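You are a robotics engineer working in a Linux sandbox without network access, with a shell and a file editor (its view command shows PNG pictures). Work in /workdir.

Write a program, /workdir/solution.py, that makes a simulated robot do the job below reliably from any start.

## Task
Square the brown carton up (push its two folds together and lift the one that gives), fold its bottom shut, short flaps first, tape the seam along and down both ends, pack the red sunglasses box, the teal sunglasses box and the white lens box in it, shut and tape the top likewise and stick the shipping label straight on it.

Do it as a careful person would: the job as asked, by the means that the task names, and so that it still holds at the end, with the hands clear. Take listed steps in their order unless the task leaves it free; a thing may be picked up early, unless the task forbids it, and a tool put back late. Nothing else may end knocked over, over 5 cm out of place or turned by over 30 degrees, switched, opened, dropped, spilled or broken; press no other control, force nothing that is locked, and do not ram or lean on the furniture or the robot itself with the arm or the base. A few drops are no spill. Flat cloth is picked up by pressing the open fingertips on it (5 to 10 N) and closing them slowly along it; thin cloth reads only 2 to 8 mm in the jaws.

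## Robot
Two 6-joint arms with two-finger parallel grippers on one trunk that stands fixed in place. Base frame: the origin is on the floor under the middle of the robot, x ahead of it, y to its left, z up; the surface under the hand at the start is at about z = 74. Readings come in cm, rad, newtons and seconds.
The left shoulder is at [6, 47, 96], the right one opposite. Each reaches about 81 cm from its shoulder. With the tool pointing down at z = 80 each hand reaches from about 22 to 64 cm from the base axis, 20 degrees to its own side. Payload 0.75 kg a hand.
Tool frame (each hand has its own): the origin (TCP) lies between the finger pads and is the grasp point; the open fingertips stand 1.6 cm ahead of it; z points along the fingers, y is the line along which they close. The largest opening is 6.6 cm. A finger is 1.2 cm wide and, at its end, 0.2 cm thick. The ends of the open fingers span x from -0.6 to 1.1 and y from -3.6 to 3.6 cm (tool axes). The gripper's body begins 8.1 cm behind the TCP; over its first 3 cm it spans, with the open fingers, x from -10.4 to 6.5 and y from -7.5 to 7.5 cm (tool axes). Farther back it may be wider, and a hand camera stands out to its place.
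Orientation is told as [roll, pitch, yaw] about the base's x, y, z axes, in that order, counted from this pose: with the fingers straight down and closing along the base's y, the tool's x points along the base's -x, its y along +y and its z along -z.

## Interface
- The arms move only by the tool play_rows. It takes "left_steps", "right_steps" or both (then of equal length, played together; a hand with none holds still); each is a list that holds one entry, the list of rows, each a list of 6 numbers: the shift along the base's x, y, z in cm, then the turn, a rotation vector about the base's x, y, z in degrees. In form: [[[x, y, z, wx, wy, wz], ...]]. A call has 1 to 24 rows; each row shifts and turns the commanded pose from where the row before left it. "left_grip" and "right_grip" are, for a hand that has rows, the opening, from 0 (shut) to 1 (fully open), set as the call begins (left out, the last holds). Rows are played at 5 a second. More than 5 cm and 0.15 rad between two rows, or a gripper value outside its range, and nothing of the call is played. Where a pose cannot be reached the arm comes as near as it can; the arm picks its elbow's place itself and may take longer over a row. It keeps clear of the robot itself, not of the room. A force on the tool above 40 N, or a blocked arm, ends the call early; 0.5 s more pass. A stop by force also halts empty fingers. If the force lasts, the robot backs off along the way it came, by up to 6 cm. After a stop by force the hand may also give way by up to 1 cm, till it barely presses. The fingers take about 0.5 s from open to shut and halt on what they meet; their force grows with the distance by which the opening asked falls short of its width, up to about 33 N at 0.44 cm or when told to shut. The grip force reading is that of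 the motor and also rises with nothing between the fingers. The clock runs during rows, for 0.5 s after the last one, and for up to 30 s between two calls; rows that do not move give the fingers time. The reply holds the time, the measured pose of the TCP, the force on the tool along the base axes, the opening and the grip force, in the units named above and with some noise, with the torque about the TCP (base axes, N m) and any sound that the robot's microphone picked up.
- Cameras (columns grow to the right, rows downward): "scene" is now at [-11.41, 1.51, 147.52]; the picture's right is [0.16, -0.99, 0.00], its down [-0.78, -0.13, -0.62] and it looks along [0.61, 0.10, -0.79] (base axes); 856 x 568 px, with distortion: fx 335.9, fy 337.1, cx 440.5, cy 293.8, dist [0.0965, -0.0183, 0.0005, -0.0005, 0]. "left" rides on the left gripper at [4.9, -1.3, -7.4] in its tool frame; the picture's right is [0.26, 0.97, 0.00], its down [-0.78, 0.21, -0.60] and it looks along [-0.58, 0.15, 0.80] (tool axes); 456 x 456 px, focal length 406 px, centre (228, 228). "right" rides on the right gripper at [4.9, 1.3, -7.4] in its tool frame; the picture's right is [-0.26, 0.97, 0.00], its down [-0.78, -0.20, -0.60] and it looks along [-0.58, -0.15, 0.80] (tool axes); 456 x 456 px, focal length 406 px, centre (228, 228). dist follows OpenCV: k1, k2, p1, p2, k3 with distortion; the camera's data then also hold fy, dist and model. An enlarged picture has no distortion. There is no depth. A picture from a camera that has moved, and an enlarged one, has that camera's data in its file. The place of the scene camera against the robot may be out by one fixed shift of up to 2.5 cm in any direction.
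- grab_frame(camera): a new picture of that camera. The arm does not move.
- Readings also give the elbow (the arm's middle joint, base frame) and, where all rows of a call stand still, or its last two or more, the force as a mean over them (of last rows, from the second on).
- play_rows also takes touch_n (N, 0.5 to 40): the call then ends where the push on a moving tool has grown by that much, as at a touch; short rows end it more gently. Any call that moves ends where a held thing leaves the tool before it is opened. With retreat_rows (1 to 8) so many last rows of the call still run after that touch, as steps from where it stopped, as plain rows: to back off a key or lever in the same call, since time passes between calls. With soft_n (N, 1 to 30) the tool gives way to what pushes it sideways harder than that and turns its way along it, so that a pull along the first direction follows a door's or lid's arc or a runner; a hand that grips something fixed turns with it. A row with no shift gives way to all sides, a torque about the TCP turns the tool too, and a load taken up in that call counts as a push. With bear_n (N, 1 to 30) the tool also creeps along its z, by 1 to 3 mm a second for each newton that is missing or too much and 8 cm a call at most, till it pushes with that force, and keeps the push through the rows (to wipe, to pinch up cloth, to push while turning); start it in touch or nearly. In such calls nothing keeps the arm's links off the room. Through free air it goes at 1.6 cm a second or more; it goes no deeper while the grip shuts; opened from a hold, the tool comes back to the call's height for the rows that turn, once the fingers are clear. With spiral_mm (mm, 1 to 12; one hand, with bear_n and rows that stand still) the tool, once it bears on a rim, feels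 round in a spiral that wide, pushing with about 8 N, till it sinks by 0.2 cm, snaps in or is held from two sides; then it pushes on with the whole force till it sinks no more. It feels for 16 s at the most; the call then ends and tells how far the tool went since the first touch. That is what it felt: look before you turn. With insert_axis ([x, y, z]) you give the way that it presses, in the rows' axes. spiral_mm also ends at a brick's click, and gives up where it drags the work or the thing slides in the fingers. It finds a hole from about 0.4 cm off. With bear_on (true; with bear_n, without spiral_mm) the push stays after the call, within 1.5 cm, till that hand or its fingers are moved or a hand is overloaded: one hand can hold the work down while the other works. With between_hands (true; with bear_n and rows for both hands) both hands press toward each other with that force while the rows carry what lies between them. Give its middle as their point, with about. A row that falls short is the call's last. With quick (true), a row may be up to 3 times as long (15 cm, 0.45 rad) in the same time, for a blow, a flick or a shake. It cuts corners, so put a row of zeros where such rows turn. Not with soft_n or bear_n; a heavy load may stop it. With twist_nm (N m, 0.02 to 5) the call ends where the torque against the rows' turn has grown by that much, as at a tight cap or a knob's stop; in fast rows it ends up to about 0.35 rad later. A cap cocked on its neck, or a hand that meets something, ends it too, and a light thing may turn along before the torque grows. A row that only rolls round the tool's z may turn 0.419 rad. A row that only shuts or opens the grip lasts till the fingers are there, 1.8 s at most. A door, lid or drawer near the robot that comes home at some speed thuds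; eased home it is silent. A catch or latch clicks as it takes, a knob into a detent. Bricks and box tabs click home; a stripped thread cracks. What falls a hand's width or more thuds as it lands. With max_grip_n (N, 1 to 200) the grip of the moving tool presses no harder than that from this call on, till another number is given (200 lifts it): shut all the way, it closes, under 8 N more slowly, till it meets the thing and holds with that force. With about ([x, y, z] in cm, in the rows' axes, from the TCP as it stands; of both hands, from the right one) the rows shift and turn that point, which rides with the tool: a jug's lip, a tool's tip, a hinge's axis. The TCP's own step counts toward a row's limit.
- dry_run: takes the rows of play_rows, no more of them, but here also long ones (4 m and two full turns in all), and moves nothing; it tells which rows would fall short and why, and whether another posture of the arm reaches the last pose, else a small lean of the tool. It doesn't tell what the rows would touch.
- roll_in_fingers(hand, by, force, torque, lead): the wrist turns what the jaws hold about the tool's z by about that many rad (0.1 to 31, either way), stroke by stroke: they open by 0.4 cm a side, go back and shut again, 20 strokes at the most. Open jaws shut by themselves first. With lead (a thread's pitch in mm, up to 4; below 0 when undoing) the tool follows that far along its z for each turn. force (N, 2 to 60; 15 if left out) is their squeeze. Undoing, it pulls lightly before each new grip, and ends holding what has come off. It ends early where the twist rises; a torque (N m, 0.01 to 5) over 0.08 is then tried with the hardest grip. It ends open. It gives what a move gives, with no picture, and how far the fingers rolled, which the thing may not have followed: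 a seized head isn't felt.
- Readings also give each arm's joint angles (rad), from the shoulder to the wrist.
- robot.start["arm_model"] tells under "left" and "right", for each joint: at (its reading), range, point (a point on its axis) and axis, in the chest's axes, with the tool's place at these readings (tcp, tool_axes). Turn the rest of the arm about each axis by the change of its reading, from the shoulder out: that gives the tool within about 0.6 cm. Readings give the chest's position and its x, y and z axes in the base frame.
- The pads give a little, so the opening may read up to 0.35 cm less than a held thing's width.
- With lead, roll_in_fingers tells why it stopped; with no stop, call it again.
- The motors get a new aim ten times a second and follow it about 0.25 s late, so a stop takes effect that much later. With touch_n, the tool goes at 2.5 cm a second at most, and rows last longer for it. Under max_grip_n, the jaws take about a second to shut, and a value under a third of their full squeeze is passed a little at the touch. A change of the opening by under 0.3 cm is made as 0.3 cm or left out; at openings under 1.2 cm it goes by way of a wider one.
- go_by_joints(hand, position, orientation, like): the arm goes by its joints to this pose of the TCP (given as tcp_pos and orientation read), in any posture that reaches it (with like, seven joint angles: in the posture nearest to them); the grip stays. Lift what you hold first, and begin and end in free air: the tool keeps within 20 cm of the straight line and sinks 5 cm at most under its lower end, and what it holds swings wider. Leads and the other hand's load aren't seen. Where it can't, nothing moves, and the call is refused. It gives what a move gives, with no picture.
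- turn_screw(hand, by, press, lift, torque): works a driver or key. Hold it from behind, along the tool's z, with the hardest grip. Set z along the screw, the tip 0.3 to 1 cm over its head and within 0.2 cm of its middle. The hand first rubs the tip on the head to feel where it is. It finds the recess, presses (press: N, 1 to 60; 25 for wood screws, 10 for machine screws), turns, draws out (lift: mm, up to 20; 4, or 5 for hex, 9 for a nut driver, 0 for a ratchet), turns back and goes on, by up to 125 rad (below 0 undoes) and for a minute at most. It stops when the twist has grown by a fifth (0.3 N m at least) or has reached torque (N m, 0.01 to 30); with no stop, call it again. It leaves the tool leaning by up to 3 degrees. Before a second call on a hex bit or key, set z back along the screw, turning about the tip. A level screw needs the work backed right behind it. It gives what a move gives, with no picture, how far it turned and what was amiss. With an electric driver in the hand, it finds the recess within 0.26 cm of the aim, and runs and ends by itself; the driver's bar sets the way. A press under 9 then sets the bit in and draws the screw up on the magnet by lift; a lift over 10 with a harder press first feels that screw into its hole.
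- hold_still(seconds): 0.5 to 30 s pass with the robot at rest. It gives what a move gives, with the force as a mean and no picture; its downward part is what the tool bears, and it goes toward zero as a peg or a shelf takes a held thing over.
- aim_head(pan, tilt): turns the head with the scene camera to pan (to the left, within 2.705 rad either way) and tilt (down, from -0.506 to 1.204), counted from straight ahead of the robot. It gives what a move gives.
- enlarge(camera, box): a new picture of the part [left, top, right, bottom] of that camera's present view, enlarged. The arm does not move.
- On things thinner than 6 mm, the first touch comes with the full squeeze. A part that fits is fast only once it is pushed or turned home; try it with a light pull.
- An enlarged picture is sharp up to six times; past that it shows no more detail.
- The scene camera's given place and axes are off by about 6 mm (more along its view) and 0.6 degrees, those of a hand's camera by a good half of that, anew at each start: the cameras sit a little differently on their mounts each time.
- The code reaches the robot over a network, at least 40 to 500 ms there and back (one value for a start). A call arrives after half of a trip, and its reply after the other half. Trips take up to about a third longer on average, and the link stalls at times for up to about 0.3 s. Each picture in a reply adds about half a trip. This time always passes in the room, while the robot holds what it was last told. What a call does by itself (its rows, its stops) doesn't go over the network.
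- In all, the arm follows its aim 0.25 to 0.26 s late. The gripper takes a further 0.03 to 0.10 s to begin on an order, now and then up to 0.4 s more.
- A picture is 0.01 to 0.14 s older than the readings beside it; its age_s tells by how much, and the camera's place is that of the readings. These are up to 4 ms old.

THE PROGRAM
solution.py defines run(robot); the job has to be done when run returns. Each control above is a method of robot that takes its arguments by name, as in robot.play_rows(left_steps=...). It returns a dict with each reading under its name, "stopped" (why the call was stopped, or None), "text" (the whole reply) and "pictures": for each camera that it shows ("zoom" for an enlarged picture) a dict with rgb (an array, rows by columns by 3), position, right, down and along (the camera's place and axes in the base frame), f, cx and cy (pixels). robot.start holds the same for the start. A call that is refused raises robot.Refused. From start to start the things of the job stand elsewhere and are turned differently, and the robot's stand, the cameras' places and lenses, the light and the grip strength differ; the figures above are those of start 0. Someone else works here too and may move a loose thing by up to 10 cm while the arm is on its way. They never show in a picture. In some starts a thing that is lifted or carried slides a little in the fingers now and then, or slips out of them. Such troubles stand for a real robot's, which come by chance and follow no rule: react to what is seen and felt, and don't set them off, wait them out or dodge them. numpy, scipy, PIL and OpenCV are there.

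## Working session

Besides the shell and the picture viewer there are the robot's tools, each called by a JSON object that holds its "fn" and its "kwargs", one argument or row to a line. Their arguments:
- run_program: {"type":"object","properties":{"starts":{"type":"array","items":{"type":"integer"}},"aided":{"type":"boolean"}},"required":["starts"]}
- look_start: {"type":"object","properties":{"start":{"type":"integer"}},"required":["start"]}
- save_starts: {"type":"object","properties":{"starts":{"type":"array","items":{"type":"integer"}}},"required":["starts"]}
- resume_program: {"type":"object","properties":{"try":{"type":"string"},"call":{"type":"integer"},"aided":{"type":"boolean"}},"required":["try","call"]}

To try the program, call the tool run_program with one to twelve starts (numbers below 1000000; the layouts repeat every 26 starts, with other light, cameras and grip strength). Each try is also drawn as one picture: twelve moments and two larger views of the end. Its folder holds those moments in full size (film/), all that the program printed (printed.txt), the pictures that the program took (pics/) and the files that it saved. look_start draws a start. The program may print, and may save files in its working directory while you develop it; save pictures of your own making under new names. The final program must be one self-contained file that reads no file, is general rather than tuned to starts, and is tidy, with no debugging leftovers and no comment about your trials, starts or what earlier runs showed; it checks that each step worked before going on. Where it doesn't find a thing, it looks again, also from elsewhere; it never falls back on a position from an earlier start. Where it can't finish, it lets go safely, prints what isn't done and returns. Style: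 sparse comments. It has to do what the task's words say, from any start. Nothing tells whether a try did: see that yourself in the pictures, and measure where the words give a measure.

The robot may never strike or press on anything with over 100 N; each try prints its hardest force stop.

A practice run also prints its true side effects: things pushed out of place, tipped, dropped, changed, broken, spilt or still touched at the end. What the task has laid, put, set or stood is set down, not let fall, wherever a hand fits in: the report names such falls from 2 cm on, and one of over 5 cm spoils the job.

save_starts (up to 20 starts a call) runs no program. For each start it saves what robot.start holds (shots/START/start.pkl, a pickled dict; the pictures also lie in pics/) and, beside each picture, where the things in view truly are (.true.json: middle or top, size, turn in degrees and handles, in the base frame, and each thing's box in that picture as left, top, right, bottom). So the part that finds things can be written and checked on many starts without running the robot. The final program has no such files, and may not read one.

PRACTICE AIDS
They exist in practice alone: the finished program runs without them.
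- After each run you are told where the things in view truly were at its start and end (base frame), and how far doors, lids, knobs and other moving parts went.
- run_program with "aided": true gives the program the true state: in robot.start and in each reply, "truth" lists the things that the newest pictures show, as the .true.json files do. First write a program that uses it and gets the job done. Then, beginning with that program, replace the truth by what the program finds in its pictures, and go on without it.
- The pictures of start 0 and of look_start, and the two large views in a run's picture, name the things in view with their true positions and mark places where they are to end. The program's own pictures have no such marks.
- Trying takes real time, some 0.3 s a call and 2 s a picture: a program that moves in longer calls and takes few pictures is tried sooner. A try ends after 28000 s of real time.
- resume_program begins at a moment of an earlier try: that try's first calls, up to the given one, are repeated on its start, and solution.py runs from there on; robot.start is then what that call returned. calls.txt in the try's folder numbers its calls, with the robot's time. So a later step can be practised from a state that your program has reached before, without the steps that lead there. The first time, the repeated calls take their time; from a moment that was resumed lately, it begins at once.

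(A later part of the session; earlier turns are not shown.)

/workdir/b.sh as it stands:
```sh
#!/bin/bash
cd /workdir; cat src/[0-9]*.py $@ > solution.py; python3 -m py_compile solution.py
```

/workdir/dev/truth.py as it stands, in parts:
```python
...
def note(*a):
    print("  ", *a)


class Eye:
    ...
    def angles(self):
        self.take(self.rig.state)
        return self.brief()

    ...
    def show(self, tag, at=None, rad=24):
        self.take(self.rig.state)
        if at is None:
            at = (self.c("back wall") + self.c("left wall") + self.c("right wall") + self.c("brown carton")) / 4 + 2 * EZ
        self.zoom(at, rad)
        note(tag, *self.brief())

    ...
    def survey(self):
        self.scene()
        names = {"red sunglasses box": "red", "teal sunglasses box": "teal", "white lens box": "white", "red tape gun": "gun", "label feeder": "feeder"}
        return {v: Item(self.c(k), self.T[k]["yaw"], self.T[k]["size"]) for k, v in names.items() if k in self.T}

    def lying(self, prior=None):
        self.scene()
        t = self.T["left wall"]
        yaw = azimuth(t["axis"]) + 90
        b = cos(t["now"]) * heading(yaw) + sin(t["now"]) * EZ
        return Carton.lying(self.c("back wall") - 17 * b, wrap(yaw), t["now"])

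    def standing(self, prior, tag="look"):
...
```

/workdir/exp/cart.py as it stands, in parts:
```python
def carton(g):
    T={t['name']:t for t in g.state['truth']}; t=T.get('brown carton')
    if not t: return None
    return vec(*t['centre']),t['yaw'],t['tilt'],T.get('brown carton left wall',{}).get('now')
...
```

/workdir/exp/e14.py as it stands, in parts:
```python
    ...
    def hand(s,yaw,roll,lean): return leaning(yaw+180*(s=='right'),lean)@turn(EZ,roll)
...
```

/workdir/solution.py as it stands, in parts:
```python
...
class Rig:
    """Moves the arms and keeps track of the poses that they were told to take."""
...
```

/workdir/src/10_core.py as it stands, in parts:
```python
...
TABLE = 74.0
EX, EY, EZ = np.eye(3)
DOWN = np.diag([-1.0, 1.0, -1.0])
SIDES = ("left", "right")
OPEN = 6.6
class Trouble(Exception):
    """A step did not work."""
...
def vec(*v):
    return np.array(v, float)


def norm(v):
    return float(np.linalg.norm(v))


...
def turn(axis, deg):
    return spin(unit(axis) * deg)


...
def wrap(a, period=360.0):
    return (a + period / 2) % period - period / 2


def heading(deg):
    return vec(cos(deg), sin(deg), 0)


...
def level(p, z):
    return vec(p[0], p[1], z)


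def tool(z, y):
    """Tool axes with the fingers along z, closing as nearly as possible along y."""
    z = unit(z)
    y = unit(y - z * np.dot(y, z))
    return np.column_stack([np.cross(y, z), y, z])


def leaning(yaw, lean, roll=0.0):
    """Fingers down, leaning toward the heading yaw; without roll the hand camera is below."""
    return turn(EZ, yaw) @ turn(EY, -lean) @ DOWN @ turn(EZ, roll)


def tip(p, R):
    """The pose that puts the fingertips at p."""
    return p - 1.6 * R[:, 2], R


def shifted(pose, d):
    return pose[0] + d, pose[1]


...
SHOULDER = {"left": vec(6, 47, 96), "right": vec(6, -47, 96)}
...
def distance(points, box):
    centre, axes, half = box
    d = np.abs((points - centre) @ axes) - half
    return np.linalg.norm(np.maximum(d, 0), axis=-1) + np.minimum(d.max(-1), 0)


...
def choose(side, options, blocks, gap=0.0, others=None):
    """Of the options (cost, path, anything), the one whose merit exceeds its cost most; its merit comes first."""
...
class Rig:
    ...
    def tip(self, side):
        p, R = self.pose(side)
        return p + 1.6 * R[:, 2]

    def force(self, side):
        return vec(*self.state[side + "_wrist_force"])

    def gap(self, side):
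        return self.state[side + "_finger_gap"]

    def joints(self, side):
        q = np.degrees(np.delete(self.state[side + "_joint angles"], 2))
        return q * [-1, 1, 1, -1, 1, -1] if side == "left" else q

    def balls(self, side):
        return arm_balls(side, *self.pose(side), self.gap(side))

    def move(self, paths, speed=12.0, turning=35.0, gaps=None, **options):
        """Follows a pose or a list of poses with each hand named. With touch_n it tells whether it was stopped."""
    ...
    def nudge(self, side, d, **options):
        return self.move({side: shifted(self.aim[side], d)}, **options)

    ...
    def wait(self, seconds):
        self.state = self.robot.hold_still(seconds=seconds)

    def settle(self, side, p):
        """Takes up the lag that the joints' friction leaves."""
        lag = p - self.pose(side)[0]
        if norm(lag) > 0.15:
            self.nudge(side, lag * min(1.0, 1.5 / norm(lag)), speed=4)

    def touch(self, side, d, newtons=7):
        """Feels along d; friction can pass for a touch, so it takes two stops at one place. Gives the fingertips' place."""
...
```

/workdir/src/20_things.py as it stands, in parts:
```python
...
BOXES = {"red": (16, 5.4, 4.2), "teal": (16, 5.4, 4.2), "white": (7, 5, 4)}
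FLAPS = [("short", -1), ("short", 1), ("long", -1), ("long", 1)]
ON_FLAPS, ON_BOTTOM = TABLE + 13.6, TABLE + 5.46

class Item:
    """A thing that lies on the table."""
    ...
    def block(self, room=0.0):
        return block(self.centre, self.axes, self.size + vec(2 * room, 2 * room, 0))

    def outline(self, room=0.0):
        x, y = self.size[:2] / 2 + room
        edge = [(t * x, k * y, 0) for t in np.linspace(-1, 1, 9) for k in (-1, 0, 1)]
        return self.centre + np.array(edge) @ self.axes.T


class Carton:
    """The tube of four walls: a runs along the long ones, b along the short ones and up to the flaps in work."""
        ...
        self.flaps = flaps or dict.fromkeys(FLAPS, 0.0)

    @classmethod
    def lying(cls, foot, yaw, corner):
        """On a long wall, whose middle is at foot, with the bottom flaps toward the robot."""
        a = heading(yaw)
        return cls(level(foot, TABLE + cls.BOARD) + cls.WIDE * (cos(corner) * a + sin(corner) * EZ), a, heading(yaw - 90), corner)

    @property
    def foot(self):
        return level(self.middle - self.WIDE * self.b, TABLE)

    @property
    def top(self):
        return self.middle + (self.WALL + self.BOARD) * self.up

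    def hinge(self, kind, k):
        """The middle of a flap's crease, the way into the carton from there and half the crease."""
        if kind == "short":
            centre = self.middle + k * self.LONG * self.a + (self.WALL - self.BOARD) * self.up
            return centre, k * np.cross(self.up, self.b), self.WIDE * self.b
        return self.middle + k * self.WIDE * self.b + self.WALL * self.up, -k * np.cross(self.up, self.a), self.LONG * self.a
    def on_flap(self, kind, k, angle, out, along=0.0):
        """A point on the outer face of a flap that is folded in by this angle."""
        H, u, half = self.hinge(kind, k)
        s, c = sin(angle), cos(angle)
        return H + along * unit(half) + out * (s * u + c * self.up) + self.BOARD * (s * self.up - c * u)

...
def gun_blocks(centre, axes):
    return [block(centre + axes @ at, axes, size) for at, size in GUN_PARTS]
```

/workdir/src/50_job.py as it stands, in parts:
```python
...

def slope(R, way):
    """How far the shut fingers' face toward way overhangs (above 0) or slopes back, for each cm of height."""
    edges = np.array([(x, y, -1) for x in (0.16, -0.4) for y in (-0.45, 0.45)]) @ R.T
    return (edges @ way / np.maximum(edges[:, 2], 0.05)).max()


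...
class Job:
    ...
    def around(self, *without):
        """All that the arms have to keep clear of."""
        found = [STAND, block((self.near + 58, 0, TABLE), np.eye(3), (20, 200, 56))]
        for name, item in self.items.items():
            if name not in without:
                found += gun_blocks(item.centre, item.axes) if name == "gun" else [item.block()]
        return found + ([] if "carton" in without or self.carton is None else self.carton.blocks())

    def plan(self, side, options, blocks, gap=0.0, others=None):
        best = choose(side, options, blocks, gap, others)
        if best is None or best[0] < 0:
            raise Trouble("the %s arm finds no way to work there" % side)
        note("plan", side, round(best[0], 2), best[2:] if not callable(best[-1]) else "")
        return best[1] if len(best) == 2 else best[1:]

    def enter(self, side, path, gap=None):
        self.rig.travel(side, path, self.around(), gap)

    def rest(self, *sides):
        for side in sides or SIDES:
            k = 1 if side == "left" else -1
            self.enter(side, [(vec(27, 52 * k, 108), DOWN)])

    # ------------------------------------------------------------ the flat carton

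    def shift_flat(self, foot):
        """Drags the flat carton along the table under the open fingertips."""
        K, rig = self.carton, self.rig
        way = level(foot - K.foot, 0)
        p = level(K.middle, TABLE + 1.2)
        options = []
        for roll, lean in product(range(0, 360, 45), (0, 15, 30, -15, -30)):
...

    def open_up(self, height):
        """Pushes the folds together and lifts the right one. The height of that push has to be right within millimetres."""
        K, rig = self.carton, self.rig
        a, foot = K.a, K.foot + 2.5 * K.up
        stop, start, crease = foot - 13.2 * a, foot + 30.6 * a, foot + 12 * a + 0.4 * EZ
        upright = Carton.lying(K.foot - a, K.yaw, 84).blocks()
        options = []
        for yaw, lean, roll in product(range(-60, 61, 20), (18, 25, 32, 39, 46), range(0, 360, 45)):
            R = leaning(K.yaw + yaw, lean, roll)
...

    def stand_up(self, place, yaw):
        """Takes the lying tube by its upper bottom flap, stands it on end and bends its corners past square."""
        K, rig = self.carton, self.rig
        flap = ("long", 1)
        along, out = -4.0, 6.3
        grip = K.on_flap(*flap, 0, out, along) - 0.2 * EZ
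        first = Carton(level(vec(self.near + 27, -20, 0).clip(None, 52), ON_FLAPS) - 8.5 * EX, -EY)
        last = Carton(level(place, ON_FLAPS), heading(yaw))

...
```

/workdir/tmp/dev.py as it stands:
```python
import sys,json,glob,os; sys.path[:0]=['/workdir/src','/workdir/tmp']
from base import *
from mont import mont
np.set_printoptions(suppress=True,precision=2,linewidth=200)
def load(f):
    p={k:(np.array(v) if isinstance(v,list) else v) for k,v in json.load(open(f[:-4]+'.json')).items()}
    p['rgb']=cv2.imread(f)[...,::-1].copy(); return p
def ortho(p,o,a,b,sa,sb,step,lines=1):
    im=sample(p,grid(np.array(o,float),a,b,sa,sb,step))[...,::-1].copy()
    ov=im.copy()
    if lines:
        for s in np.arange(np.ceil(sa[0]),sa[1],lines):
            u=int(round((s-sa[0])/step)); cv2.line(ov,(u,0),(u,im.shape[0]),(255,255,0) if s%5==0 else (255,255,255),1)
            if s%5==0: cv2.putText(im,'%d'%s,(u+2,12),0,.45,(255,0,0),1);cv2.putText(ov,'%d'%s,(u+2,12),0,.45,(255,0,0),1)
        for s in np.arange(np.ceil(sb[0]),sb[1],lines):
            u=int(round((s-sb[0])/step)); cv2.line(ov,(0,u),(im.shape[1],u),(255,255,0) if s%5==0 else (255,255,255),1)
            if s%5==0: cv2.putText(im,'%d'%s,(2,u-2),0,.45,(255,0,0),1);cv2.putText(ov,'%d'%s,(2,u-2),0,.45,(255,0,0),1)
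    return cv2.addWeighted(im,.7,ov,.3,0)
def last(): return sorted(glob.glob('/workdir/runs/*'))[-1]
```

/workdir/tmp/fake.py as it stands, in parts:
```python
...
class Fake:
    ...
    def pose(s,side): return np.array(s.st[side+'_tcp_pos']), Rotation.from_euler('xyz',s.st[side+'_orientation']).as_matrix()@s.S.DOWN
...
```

View /workdir/tmp/m.png

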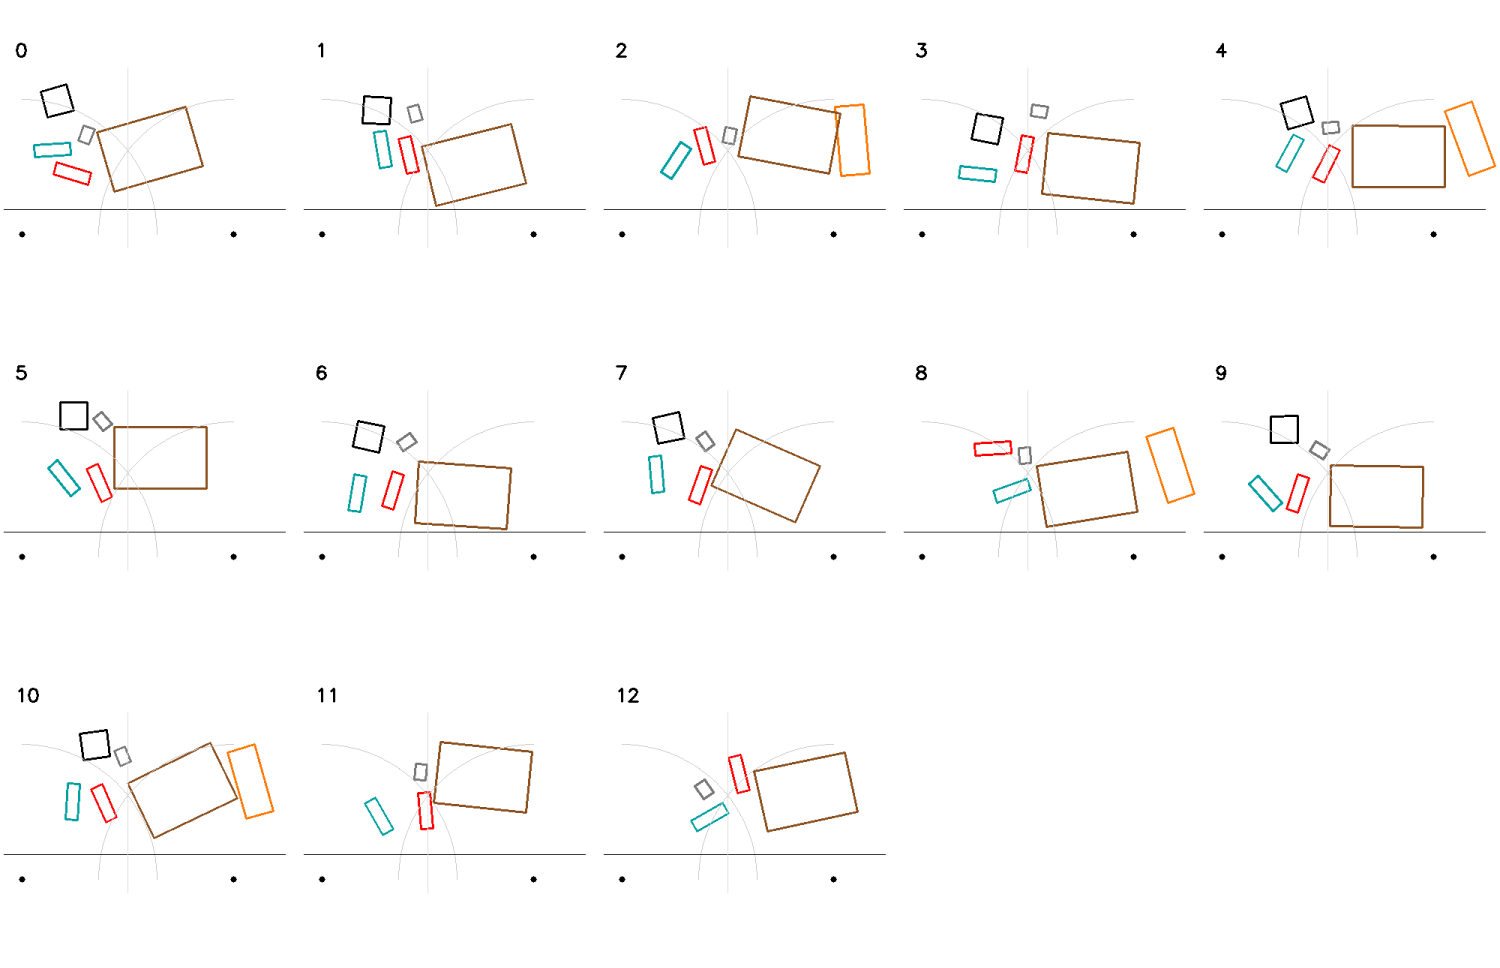

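View /workdir/tmp/m2.png

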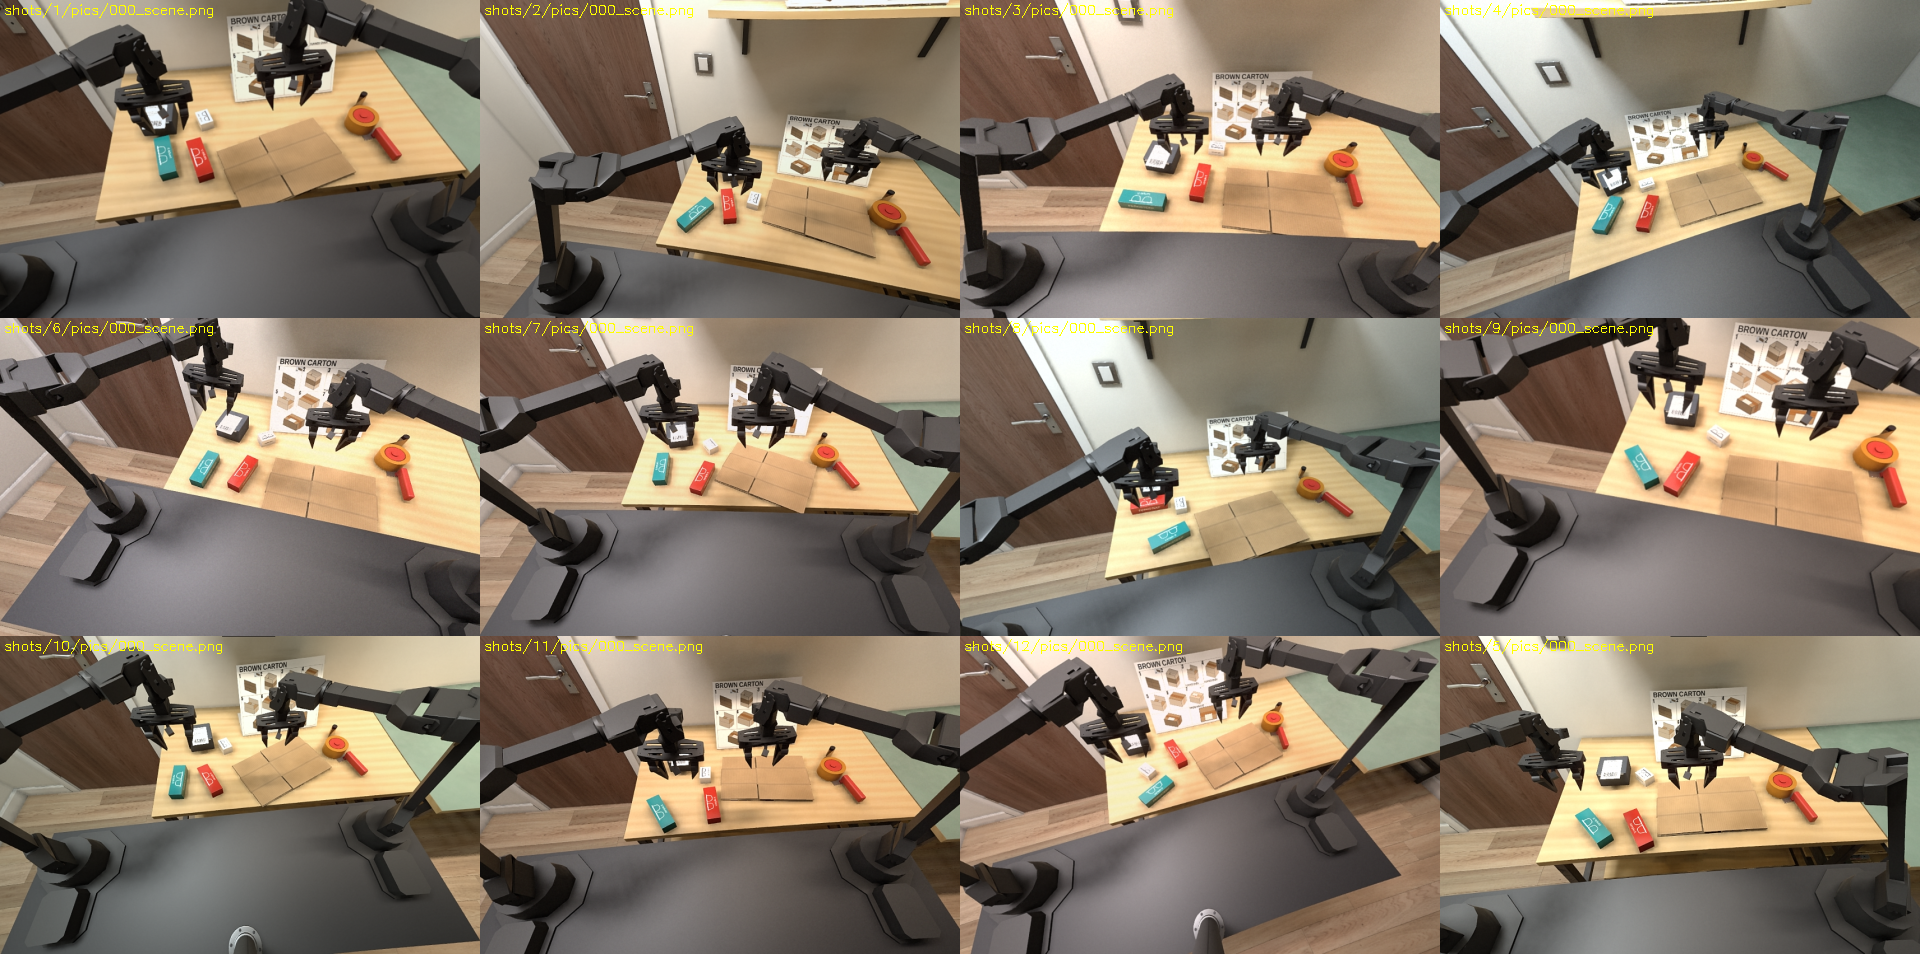

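```bash
cd /workdir && python3 - <<'EOF'
s=open('src/50_job.py').read()
i=s.index("    # ------------------------------------------------------------ the flat carton"); j=s.index("    def open_up(")
s=s[:i]+'''    # ------------------------------------------------------------ the boxes

    def grasps(self, item, height=2.6):
        """Ways to take a box by its long sides: (cost, pose in the box's own axes)."""
        return [(abs(lean) / 50, (vec(0, 0, height - item.size[2] / 2), leaning(flip, lean)))
                for flip in (0, 180) for lean in range(-50, 51, 10)]

    def take(self, name, side, grasp, then):
        """Takes a box and tells where its middle and axes are in the hand."""
        rig = self.rig

        def at(item, lift=0.0):
            return item.at(*grasp[0]) + lift * EZ, item.axes @ grasp[1]

        self.enter(side, [at(self.items[name], 7), at(self.items[name])] + then, OPEN)
        for _ in range(4):
            item = self.items[name] = self.eye.box(name, self.items[name], side)
            rig.move({side: at(item, 4)}, speed=6)
            rig.settle(side, at(item, 4)[0])
            lag = rig.aim[side][0] - at(item, 4)[0]
            rig.move({side: shifted(at(item), lag)}, speed=3)
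            off = rig.pose(side)[0] - at(item)[0]
            note("take", name, item.axes.T @ off, rig.force(side))
            if off[2] < 1.1:
                rig.grip(side, 0, max_grip_n=10)
                rig.grip(side, 0)
                note("gap", rig.gap(side))
                if abs(rig.gap(side) - item.size[1]) < 0.6:
                    return
                rig.grip(side, OPEN)
            rig.move({side: at(item, 7)}, speed=6)
        raise Trouble("the %s box can't be taken" % name)

    def park(self, name, zones):
        """Moves a box out of the zones."""
        item, blocks, rig = self.items[name], self.around(name), self.rig
        others = [b for n, i in self.items.items() if n != name for b in (gun_blocks(i.centre, i.axes) if n == "gun" else [i.block()])]
        spots = []
        for x, y, yaw in product(np.arange(self.near + 3, 60, 1.5), np.arange(-2, self.edge - 2, 1.5), range(0, 180, 15)):
            spot = Item((x, y), item.yaw + wrap(yaw - item.yaw, 180), item.size)
            rim = spot.outline()
            room = min(rim[:, 0].min() - max(self.near, 20) + 1, self.edge - rim[:, 1].max() + 1, *(distance(rim, b).min() for b in others))
            if room > 1.6 and min(distance(rim, b).min() for b in zones) > 0:
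                spots.append((norm(spot.centre - item.centre) / 30 + abs(spot.yaw - item.yaw) / 150 - min(room, 4) / 2, spot))
        best = None
        for _, spot in sorted(spots, key=lambda s: s[0])[:120:3]:
            options = [(cost, [(i.at(*g[0]) + lift * EZ, i.axes @ g[1]) for i, lift in ((item, 7), (item, 0), (item, 8), (spot, 8), (spot, 0))], g, spot)
                       for cost, g in self.grasps(item)]
            found = choose("left", options, blocks, OPEN)
            best = found if best is None or found[0] > best[0] else best
            if best[0] > 0.7:
                break
        if best is None or best[0] < -0.2:
            raise Trouble("no room for the %s box" % name)
        _, path, grasp, spot = best
        note("park", name, round(best[0], 2), spot.centre, spot.yaw)
        self.take(name, "left", grasp, path[2:])
        rig.move({"left": [shifted(rig.aim["left"], 6 * EZ), shifted(path[3], -2 * EZ), shifted(path[4], 1.2 * EZ)]}, speed=14)
        rig.touch("left", -2.2 * EZ)
        rig.grip("left", OPEN)
        rig.nudge("left", 7 * EZ)
        self.items[name] = spot

    # ------------------------------------------------------------ the flat carton

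    def flat_spot(self):
        """The nearest place for the flat carton from which it can be opened and taken up."""
        K = self.carton
        fixed = [b for b in self.around("carton", *BOXES)]
        spots = []
        for dx, dy, twist in product(range(0, 17, 2), range(0, 15, 2), range(-10, 31, 5)):
            goal = Item(K.middle + (dx, dy, 0), K.yaw + twist, FLAT)
            rims = [Item(K.middle + t * vec(dx, dy, 0), K.yaw + t * twist, FLAT).outline() for t in (0.5, 1)]
            room = min(distance(np.vstack(rims), b).min() for b in fixed)
            fold, flap = goal.at(-20.5, -2.5, 0), goal.at(4, -11.4, 0)
            cost = max(0, 37 - flap[0]) + max(0, norm(level(fold - SHOULDER["left"], 0)) - 68) + max(0, abs(goal.yaw + 82) - 14) / 4
            moved = np.hypot(dx, dy) + abs(twist) / 2
            if abs(twist) <= 2.5 * np.hypot(dx, dy):
                spots.append((cost + (moved / 8 + 1.5 + 3 * max(0, 2 - room) if moved else 0), goal))
        return min(spots, key=lambda s: s[0])[1]

    def make_room(self, goal):
        K = self.carton
        zones = [goal.block(2), block(goal.at(-27, -2.5, 0), goal.axes, (14, 15, 20)),
                 block(level(ERECT, TABLE), np.eye(3), (21, 47, 20)), block(level(self.place, TABLE), turn(EZ, SEAM), (31, 27, 20))]
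        if norm(level(goal.centre - K.middle, 0)) > 1:
            zones.append(Item((K.middle + goal.centre) / 2, (K.yaw + goal.yaw) / 2, FLAT).block(2))
        for name in sorted(BOXES, key=lambda n: -self.items[n].centre[1]):
            if min(distance(self.items[name].outline(), b).min() for b in zones) < -0.5:
                self.park(name, zones)

    def shift_flat(self, goal):
        """Drags the flat carton along the table under the open fingertips."""
        K, rig = self.carton, self.rig
        p, way, Q = level(K.middle, TABLE + 1.2), level(goal.centre - K.middle, 0), turn(EZ, goal.yaw - K.yaw)
        options = []
        for roll, lean in product(range(0, 360, 30), (0, 15, 30, -15, -30)):
            R = leaning(K.yaw + roll, lean)
            options.append((abs(lean) / 30, [tip(p + 7 * EZ, R), tip(p, R), tip(p + way, Q @ R), tip(p + way + 7 * EZ, Q @ R)]))
        path = self.plan("right", options, self.around("carton"), 6.0)
        self.enter("right", path, 6.0)
        rig.move({"right": shifted(path[1], 1.5 * EZ)}, speed=8)
        rig.touch("right", -4 * EZ)
        rig.move({"right": shifted(path[2], rig.aim["right"][0] - path[1][0])}, speed=5, bear_n=6)
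        rig.aim["right"] = rig.pose("right")
        rig.nudge("right", 7 * EZ)

'''+s[j:]
i=s.index("    def stand_up(")
s=s[:i]+'''    def stand_up(self):
        """Takes the lying tube by its upper bottom flap, stands it on end and bends its corners past square."""
        K, rig = self.carton, self.rig
        pinched = ("long", 1, 0, 6.3, -4.0)
        grip = K.on_flap(*pinched) - 0.2 * EZ
        options = []
        for yaw, dip, aside, k in product((-90, -100), range(20, 70, 8), range(-15, 46, 15), (1, -1)):
            goal = Carton(ERECT, heading(yaw))
            flat = tool(turn(EZ, aside) @ -K.up, k * EZ)
            R, stood = turn(K.a, -dip) @ flat, (goal.on_flap(*pinched), goal.axes @ K.axes.T @ flat)
            path = [(grip + 4.5 * K.up + 7 * EZ, R), (grip + 4.5 * K.up + 0.5 * EZ, R), (grip, R),
                    (grip + 15 * EZ - 2 * K.up, R), shifted(stood, 8 * EZ), stood]
            options.append((dip / 40 + abs(aside) / 120 + abs(yaw + 90) / 30, path, goal, (dip, aside, k)))
        path, goal, _ = self.plan("right", options, self.around("carton"), 5.0)
        self.enter("right", path, 5.5)
        rig.move({"right": path[1:3]}, speed=7)
        self.eye.show("before pinch")
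        rig.move({"right": shifted(path[2], 2.5 * EZ)}, speed=3, gaps={"right": 0}, max_grip_n=200)
        note("pinch", rig.gap("right"), self.eye.angles())
        rig.move({"right": path[3:5]}, speed=10, turning=25)
        self.eye.show("hanging")
        rig.move({"right": shifted(path[5], -0.5 * EZ)}, speed=5)
        self.eye.show("standing")
        corner = goal.middle + 8.5 * goal.b - 12 * goal.a

        def shear(t, R):
            return tip(corner + 8.5 * EZ - 13 * heading(goal.yaw + t) - 0.8 * heading(goal.yaw + t - 90), R)

        options = []
        for aside, lean, roll, follow in product(range(-45, 46, 15), (30, 40, 50), range(0, 360, 45), (0.4, 0.7)):
            poses = [shear(t, leaning(goal.yaw + aside + follow * (t - 90), lean, roll)) for t in (20, 20, 45, 70, 92, 112, 132)]
            options.append((abs(aside) / 60 + abs(lean - 40) / 60, [shifted(poses[0], 9 * EZ)] + poses[1:] + [shifted(poses[-3], 9 * EZ)]))
        push = self.plan("left", options, self.around("carton"), 0, [rig.balls("right")])
        self.carton = Carton(corner + 12 * goal.a - 8.5 * heading(goal.yaw + 48), goal.a, EZ, 48)
        self.enter("left", push, 0)
        rig.move({"left": push[1:-1]}, speed=6)
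        rig.wait(10)
        self.eye.show("sheared")
        rig.move({"left": [push[-3], push[-4], push[-1]]}, speed=8)
        rig.move({"right": shifted(path[5], 0.3 * EZ)}, gaps={"right": 3.0})
        rig.nudge("right", 8 * EZ)
        self.carton = goal
'''
s=s.replace('''def slope(R, way):''','''ERECT, SEAM = vec(41, -13, ON_FLAPS), 140.0


def slope(R, way):''')
s=s.replace('''    def enter(self''','''    @property
    def place(self):
        return vec(np.clip(self.near + 17, 41, 46), -12, 0)

    def enter(self''')
open('src/50_job.py','w').write(s)
s=open('src/20_things.py').read()
s=s.replace('''    @property
    def top(self):''','''    @property
    def axes(self):
        return np.column_stack([self.a, np.cross(self.up, self.a), self.up])

    @property
    def top(self):''').replace('''ON_FLAPS, ON''','''FLAT = (41.4, 27.2, 1.3)
ON_FLAPS, ON''')
open('src/20_things.py','w').write(s)
s=open('dev/truth.py').read()
s=s.replace('''    def lying(self''','''    def box(self, name, prior, side):
        self.take(self.rig.state)
        t = self.T[[k for k in self.T if k.startswith(name) and k.endswith("box")][0]]
        return Item(t["centre"], prior.yaw + wrap(t["yaw"] - prior.yaw, 180), prior.size)

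    def lying(self''')
open('dev/truth.py','w').write(s)
EOF
cat > tmp/edges.py <<'EOF'
import sys; sys.path[:0]=['/workdir/tmp']
from dev import *
ims=[]
for k in range(13):
    p=load(f'shots/{k}/pics/000_scene.png'); im=ortho(p,(0,0,74),-EY,-EX,(-60,100),(-85,-10),.33,10); cv2.putText(im,str(k),(200,40),0,1,(0,0,255),2); ims.append(im)
ims+=[ims[0]*0]*2
cv2.imwrite('tmp/m.png',np.vstack([np.hstack(ims[i:i+3]) for i in range(0,15,3)]))
EOF
python3 tmp/edges.py
```

```text
(no output)
```

View /workdir/tmp/m.png

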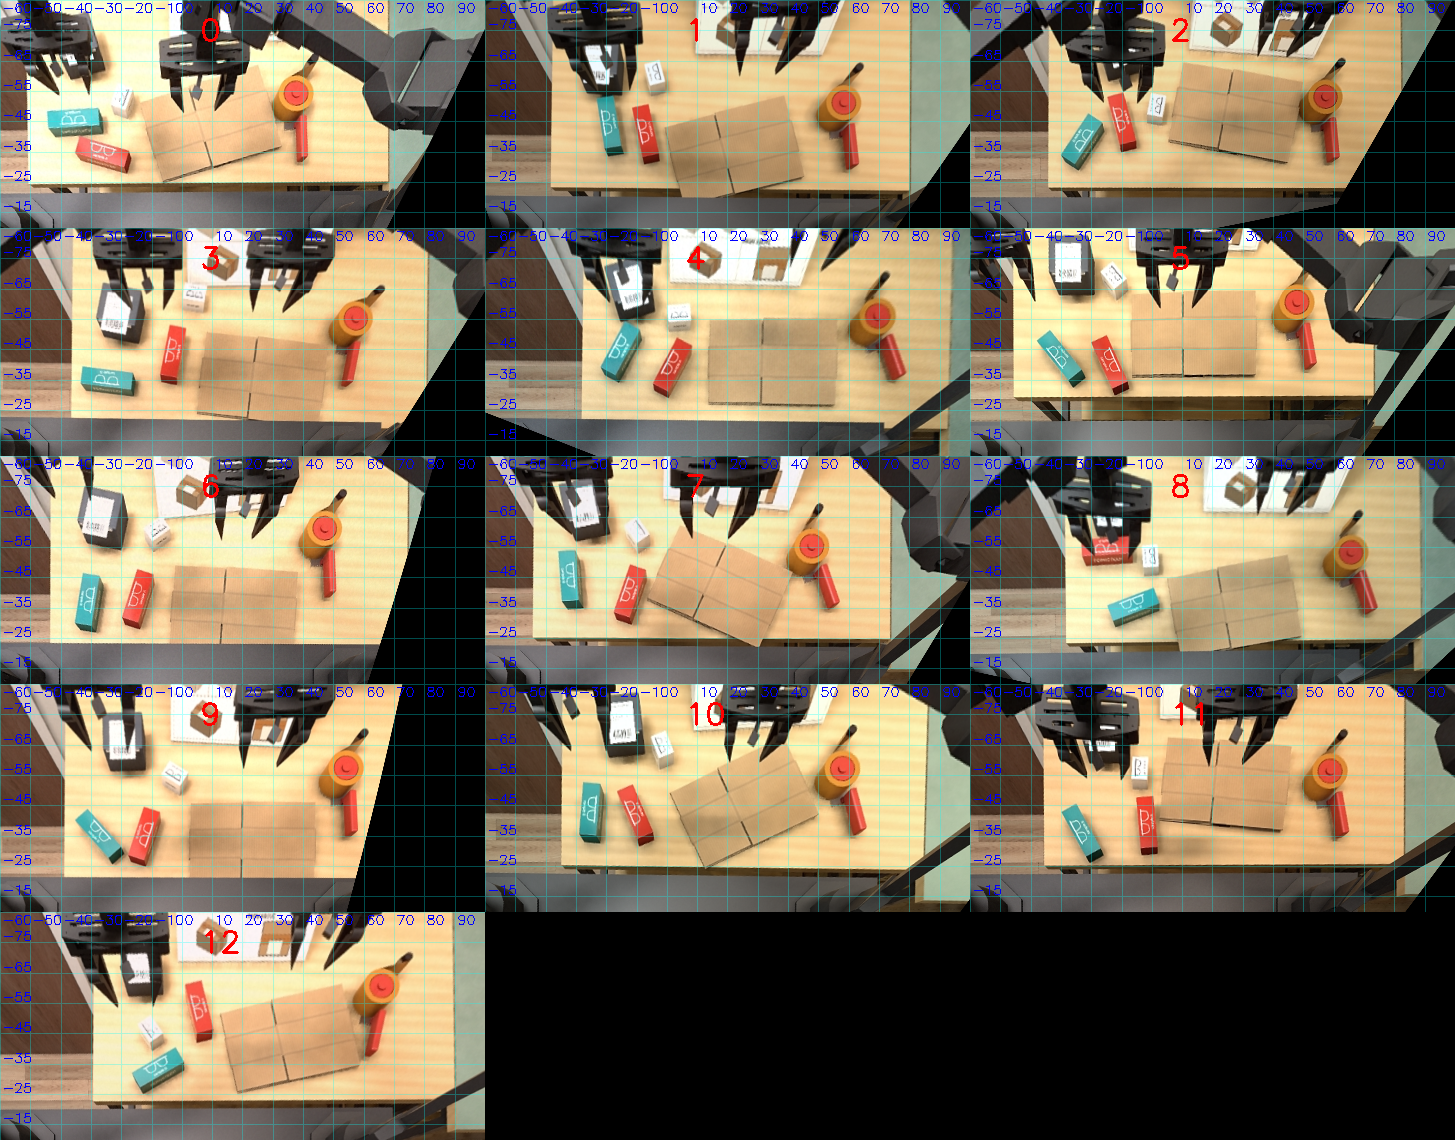

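```bash
cd /workdir && cat >> dev/truth.py <<'EOF'


EDGES = {0: (24, 51), 1: (22.5, 38), 2: (23, 34), 3: (19, 36.5), 4: (18, 28), 5: (29, 45), 6: (18, 43), 7: (24.5, 44), 8: (21, 28), 9: (18, 39), 10: (25, 34.5), 11: (25, 36), 12: (21, 29)}
MIDS = {0: (44, -10), 1: (37, -21), 2: (50, -28), 3: (35, -28), 4: (40, -32), 5: (50, -14), 6: (33, -16), 7: (42, -17), 8: (36, -26), 9: (33, -22), 10: (45, -24), 11: (51, -25), 12: (45, -35)}


def setup(robot, k=None):
    j = Job(robot)
    j.items = j.eye.survey()
    if k is None:
        j.near, j.edge = 22, 30
        j.rest()
        j.items = j.eye.survey()
        j.carton = j.eye.lying()
        k = min(MIDS, key=lambda k: norm(j.carton.middle[:2] - MIDS[k]))
    j.near, j.edge = EDGES[k]
    print("layout", k, list(j.items))
    return j
EOF
sed -i 's/rim\[:, 0\].min() - max(self.near, 20) + 1/rim[:, 0].min() - max(self.near, 21.5) + 1/' src/50_job.py
cat > dev/t1.py <<'EOF'


def run(robot):
    j = setup(robot)
    goal = j.flat_spot(); print(j.carton.middle, j.carton.yaw, "->", goal.centre, goal.yaw)
    j.make_room(goal); j.rest("left")
    if norm(level(goal.centre - j.carton.middle, 0)) > 1:
        j.shift_flat(goal); j.carton = j.eye.lying(); print("shifted", j.carton.middle, j.carton.yaw)
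    j.open_up(0.42); j.carton = j.eye.lying(); j.eye.show("lying")
    j.rest("left")
    j.stand_up()
    j.rest(); j.eye.standing(j.carton)
EOF
cat > tmp/off1.py <<'EOF'
import sys,time; sys.path[:0]=['/workdir','/workdir/tmp']
import solution as S, numpy as np
from fake import Fake
S.Eye.show=lambda *a,**k:None; S.Eye.angles=lambda s:''
S.note=lambda *a: print('  ',*a) if a[0] in('plan','park') else None
GUN={0:(46,-41,12),1:(45,-58,12),3:(45,-55,0),5:(51,-48,18),6:(52,-47,15),7:(46,-45,27),9:(49,-55,8),11:(48,-58,12),12:(52,-64,-2)}
FEED={2:(62,17,-90),8:(62,15,-90),11:(63,17,-90),12:(60,11,-90)}
S.Rig.gap=lambda s,side: s.state[side+'_finger_gap'] or getattr(s,'w',0)
for k in map(int,sys.argv[1:]):
    t=time.time(); print('== start',k); j=S.setup(Fake(S,k),k)
    if 'gun' not in j.items: j.items['gun']=S.Item(GUN[k][:2],GUN[k][2],S.GUN)
    if 'feeder' not in j.items: j.items['feeder']=S.Item(FEED[k][:2],FEED[k][2],(12,11.8,7.5))
    def box(name,prior,side): j.rig.w=prior.size[1]; return prior
    j.eye.box=box
    try:
        j.rest(); K=j.carton=j.eye.lying(); goal=j.flat_spot(); print(K.middle,round(K.yaw),'->',goal.centre,round(goal.yaw))
        j.make_room(goal); j.rig.w=0; j.rest('left')
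        if S.norm(S.level(goal.centre-K.middle,0))>1:
            j.shift_flat(goal); K=j.carton=S.Carton.lying(goal.at(-8.5,0,0),goal.yaw,2)
        j.open_up(.42); j.carton=S.Carton.lying(K.foot,K.yaw,21); j.rest('left')
        j.stand_up(); j.rest()
    except S.Trouble as e: print('TROUBLE',e)
    print('time',round(time.time()-t,1),'calls',j.rig.robot.n)
EOF
sed -i 's/best\[2:\] if not callable(best\[-1\]) else ""/best[-1] if isinstance(best[-1], tuple) else ""/' src/50_job.py
./b.sh dev/truth.py dev/t1.py && python3 tmp/off1.py 0 1 2 3 4 5 6 7 8 9 10 11 12 | grep -v -E "^layout|^time"
```

```text
== start 0
[43.62 -9.94 74.66] -74 -> [47.62 -9.94 74.65] -74
   park red 2.0 [31.5 29.5 76.1] -105.0
   plan right 1.5 
   plan left 2.0 
   plan right 2.0 (20, 45, 1)
   plan left 2.0 
== start 1
[ 36.88 -20.47  74.66] -76 -> [ 46.88 -20.47  74.65] -76
   park red 1.78 [34.5 28.  76.1] 15.0
   plan right 2.0 
   plan left 2.0 
   plan right 2.0 (20, 45, 1)
   plan left 2.0 
== start 2
[ 50.02 -27.56  74.66] -101 -> [ 50.02 -25.56  74.65] -96
   park red 1.38 [51.5 29.5 76.1] 0.0
   park white 1.08 [32.  14.5 76. ] 165.0
   plan right 2.0 
   plan left 1.4 
   plan right 1.83 (36, 45, -1)
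      hop right [  -5.   12.   70.   25.   65. -111.] [ -5.  12.  70. -24. -53. -57.]
   plan left 2.0 
      hop right [  10.   12.   70. -140.  -74.  114.] [ 10.  12.  70.   0.  95. -13.]
== start 3
[ 35.14 -28.16  74.66] -96 -> [ 49.14 -20.16  74.65] -96
   park red 0.76 [52.  31.  76.1] 0.0
   plan right 2.0 
TROUBLE the left arm finds no way to work there
== start 4
[ 40.4  -31.71  74.66] -90 -> [ 48.4  -27.71  74.65] -90
   park red 2.0 [27.   7.  76.1] -90.0
   park white 0.27 [27. 22. 76.] 105.0
   plan right 2.0 
   plan left 1.53 
   plan right 1.82 (44, 45, 1)
   plan left 2.0 
== start 5
[ 49.9  -14.51  74.66] -90 -> [ 49.9  -14.51  74.65] -90
   park red 1.31 [56.  31.  76.1] -105.0
   plan left 2.0 
   plan right 2.0 (28, 45, -1)
      hop right [   0.   12.   70.   26.   63. -102.] [  0.  12.  70.  -5. -56. -68.]
   plan left 2.0 
      hop right [  10.   12.   70. -140.  -74.  114.] [ 10.  12.  70.   0.  95. -13.]
== start 6
[ 33.09 -15.83  74.66] -94 -> [ 49.09 -15.83  74.65] -89
   park red 2.0 [33.  17.5 76.1] 30.0
   park white 1.29 [58.5 10.  76. ] 120.0
   plan right 2.0 
   plan left 2.0 
   plan right 2.0 (28, 45, -1)
      hop right [  -0.   12.   70.   26.   64. -104.] [ -0.  12.  70.  -9. -58. -67.]
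   plan left 2.0 
      hop right [  10.   12.   70. -140.  -74.  114.] [ 10.  12.  70.   0.  95. -13.]
== start 7
[ 41.82 -17.02  74.66] -114 -> [49.82 -9.02 74.65] -94
   park red 2.0 [33.5 19.  76.1] -60.0
TROUBLE no room for the white box
== start 8
[ 35.94 -26.41  74.66] -81 -> [ 47.94 -26.41  74.65] -81
   park teal 2.0 [27.   7.  76.1] -90.0
   park white 0.8 [42.  14.5 76. ] -180.0
   plan right 2.0 
   plan left 1.88 
   plan right 1.76 (20, 45, 1)
   plan left 2.0 
== start 9
[ 32.68 -21.91  74.66] -91 -> [ 48.68 -21.91  74.65] -91
   park red 2.0 [34.5 14.5 76.1] 195.0
TROUBLE no room for the white box
== start 10
[ 45.17 -24.47  74.66] -64 -> [ 45.17 -24.47  74.65] -64
   park red 2.0 [38.5 14.5 76.1] 0.0
   plan left 2.0 
   plan right 2.0 (20, 45, 1)
   plan left 2.0 
== start 11
[ 51.05 -24.75  74.66] -96 -> [ 51.05 -24.75  74.65] -96
   park white 0.77 [49.  14.5 76. ] 0.0
   park red 1.89 [53.5 29.5 76.1] 0.0
   plan left 1.39 
   plan right 1.92 (28, 45, -1)
      hop right [  -4.   12.   70.   25.   65. -109.] [ -4.  12.  70. -17. -63. -67.]
   plan left 2.0 
      hop right [  10.   12.   70. -140.  -74.  114.] [ 10.  12.  70.   0.  95. -13.]
== start 12
[ 44.72 -34.89  74.66] -78 -> [ 46.72 -30.89  74.65] -73
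   park white 1.82 [45.  14.5 76. ] 30.0
   park teal 2.0 [27.   8.5 76.1] -90.0
TROUBLE no room for the red box
```

{"fn": "run_program", "kwargs": {
  "starts": [1],
  "aided": true
}}

```text
start 1: the program crashed; ended at 67 s after 33 calls; force stops 0; side effects: none; picture: runs/037_start1/film.png
truly, at the start (base frame, cm): brown carton middle [34.7, -12.3, 74.2], turned -76.0 degrees; red sunglasses box middle [41.1, 8.3, 76.1], turned 13.0 degrees; brown carton inside top [30.4, -13.4, 82.8], turned -76.0 degrees; teal sunglasses box middle [43.6, 19.9, 76.1], turned 9.0 degrees; white lens box middle [59.5, 5.6, 76.0], turned -164.0 degrees; shipping label middle [58.3, 22.5, 81.5], turned -93.0 degrees; brown carton left wall middle [33.9, -8.9, 74.9], turned to 2.0 degrees (shut 90.0, open 0.0); brown carton left bottom flap middle [25.2, -11.1, 74.9], turned to 0.0 degrees (shut 90.0, open 0.0); brown carton front bottom flap middle [25.6, -14.6, 74.2], turned to 0.0 degrees (shut 90.0, open 0.0); brown carton left top flap middle [42.6, -6.7, 74.9], turned to 0.0 degrees (shut 90.0, open 0.0); brown carton back wall middle [39.0, -28.7, 75.2], turned to 178.0 degrees (shut 90.0, open 0.0); brown carton back bottom flap middle [29.9, -31.1, 75.2], turned to 0.0 degrees (shut 90.0, open 0.0); brown carton front top flap middle [43.8, -10.0, 74.2], turned to 0.0 degrees (shut 90.0, open 0.0); brown carton back top flap middle [48.1, -26.4, 75.2], turned to 0.0 degrees (shut 90.0, open 0.0); label feeder middle [60.9, 22.4, 77.7], turned -93.0 degrees
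truly, at the end (base frame, cm): brown carton middle [41.0, -12.5, 74.2], turned -72.0 degrees; red sunglasses box middle [34.5, 27.9, 76.1], turned 16.0 degrees; brown carton inside top [36.8, -13.9, 82.8], turned -72.0 degrees; teal sunglasses box middle [43.6, 19.9, 76.1], turned 9.0 degrees; white lens box middle [59.5, 5.6, 76.0], turned -164.0 degrees; shipping label middle [58.3, 22.5, 81.5], turned -93.0 degrees; brown carton left wall middle [39.9, -9.2, 74.9], turned to 2.0 degrees (shut 90.0, open 0.0); brown carton right wall middle [47.5, -32.0, 74.5], turned to 2.0 degrees (shut 90.0, open 0.0); red tape gun middle [45.8, -54.4, 76.9], turned 7.0 degrees; brown carton left bottom flap middle [31.4, -12.0, 74.9], turned to 0.0 degrees (shut 90.0, open 0.0); brown carton right bottom flap middle [39.0, -34.8, 74.5], turned to -0.0 degrees (shut 90.0, open 0.0); brown carton back wall middle [46.4, -28.6, 75.2], turned to 178.0 degrees (shut 90.0, open 0.0); brown carton right top flap middle [56.0, -29.1, 74.5], turned to -0.0 degrees (shut 90.0, open 0.0); brown carton left top flap middle [48.4, -6.3, 74.9], turned to 0.0 degrees (shut 90.0, open 0.0); brown carton front bottom flap middle [32.1, -15.5, 74.2], turned to 0.0 degrees (shut 90.0, open 0.0); brown carton back bottom flap middle [37.5, -31.6, 75.2], turned to 0.0 degrees (shut 90.0, open 0.0)
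truly, parts that move: brown carton left wall turns from 90 (shut) to 0 (open) degrees: 2 at the start, 2 to 2 on the way, 2 at the end; brown carton left bottom flap turns from 90 (shut) to 0 (open) degrees: 0 at the start, 0 to 0 on the way, 0 at the end; brown carton front bottom flap turns from 90 (shut) to 0 (open) degrees: 0 at the start, 0 to 0 on the way, 0 at the end; brown carton left top flap turns from 90 (shut) to 0 (open) degrees: 0 at the start, 0 to 0 on the way, 0 at the end; brown carton back wall turns from 90 (shut) to 0 (open) degrees: 178 at the start, 178 to 178 on the way, 178 at the end; brown carton back bottom flap turns from 90 (shut) to 0 (open) degrees: 0 at the start, 0 to 0 on the way, 0 at the end; brown carton front top flap turns from 90 (shut) to 0 (open) degrees: 0 at the start, 0 to 0 on the way, 0 at the end; brown carton back top flap turns from 90 (shut) to 0 (open) degrees: 0 at the start, 0 to 0.4 on the way, 0.4 at the end
layout 1 ['red', 'teal', 'white', 'gun', 'feeder']
[ 36.88 -20.47  74.66] -75.54757174890702 -> [ 46.88 -20.47  74.65] -75.54757174890702
   park red 1.78 [34.5 28.  76.1] 15.0
   take red [ 0.03 -0.02 -0.08] [ 0.4 -0.4  1.1]
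   gap 5.37
   plan right 2.0 
shifted [ 43.69 -20.55  74.66] -71.38430799266898
   plan left 2.0 
Traceback (most recent call last):
  File "solution.py", line 813, in run
    j.open_up(0.42); j.carton = j.eye.lying(); j.eye.show("lying")
    ~~~~~~~~~^^^^^^
  File "solution.py", line 635, in open_up
    raise Trouble("no table beside the carton")
<run_path>.Trouble: no table beside the carton
```

```bash
cd /workdir && ls runs/037_start1 && cut -c1-260 runs/037_start1/calls.txt | tail -16
```

```text
calls.txt
film
film.png
pics
printed.txt
solution.py
18 34.0 s play_rows
19 35.4 s play_rows
20 37.5 s play_rows
21 38.8 s play_rows
22 41.4 s play_rows
23 42.5 s play_rows
24 42.6 s grab_frame
25 44.0 s play_rows
26 49.4 s play_rows
27 50.8 s play_rows
28 54.5 s play_rows
29 58.8 s play_rows
30 60.3 s play_rows
31 62.5 s play_rows
32 64.0 s play_rows
33 67.1 s play_rows
```

```bash
cd /workdir && cat >> dev/truth.py <<'EOF'


class Logged:
    """Writes every call to log.txt."""
    def __init__(self, robot):
        self.r, self.start, self.Refused, self.n, self.f, self.rig = robot, robot.start, robot.Refused, 0, open("log.txt", "w"), None

    def __getattr__(self, name):
        def call(**kw):
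            s = getattr(self.r, name)(**kw)
            self.n += 1
            line = "%d %s %s" % (self.n, name[:5], {k: (round(v, 2) if isinstance(v, float) else v) for k, v in kw.items() if "steps" not in k and k not in ("position", "orientation", "like", "box")} or "")
            for side in SIDES:
                if side + "_steps" in kw or kw.get("hand") == side or name == "hold_still":
                    R = Rotation.from_euler("xyz", s[side + "_orientation"]).as_matrix() @ DOWN
                    d = np.sum(kw.get(side + "_steps", [[[0] * 6]])[0], 0)
                    line += " %s d%s tip%s F%s g%.1f" % (side[0].upper(), np.round(d[:3], 1), np.round(vec(*s[side + "_tcp_pos"]) + 1.6 * R[:, 2], 1), np.round(s[side + "_wrist_force"]), s[side + "_finger_gap"])
            self.f.write(line + (" STOP " + str(s["stopped"]) if s.get("stopped") else "") + " " + str(s.get("sound", "") or "") + "\n")
            self.f.flush()
            return s
        return call
EOF
sed -i 's/    j = Job(robot)\n    j.items/XX/' dev/truth.py && python3 - <<'EOF'
s=open('/workdir/dev/truth.py').read()
s=s.replace("    j = Job(robot)\n    j.items","    j = Job(robot if hasattr(robot, 'put') and type(robot).__name__ == 'Fake' else Logged(robot))\n    j.items")
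s=s.replace("hasattr(robot, 'put') and ","")
open('/workdir/dev/truth.py','w').write(s)
EOF
cat > lg.sh <<'EOF'
#!/bin/bash
# lg.sh from to [run]
cd /workdir; d=${3:+$(ls -d runs/$3*|tail -1)}; d=${d:-$(ls -d runs/*|tail -1)}
sed -n "$1,$2p" $d/log.txt | sed 's/  */ /g; s/\[ /[/g; s/\. / /g; s/\.\]/]/g; s/ \]/]/g; s/play_ //' | cut -c1-230
EOF
chmod +x lg.sh
cat > dev/t2.py <<'EOF'


def run(robot):
    j = setup(robot, 1); j.carton = j.eye.lying(); g = j.rig
    print(g.pose("right")[0], g.joints("right"))
    j.open_up(0.42); j.carton = j.eye.lying(); j.eye.show("lying")
    j.rest("left")
    j.stand_up()
    j.rest(); j.eye.standing(j.carton)
EOF
./b.sh dev/truth.py dev/t2.py
```

```text
(no output)
```

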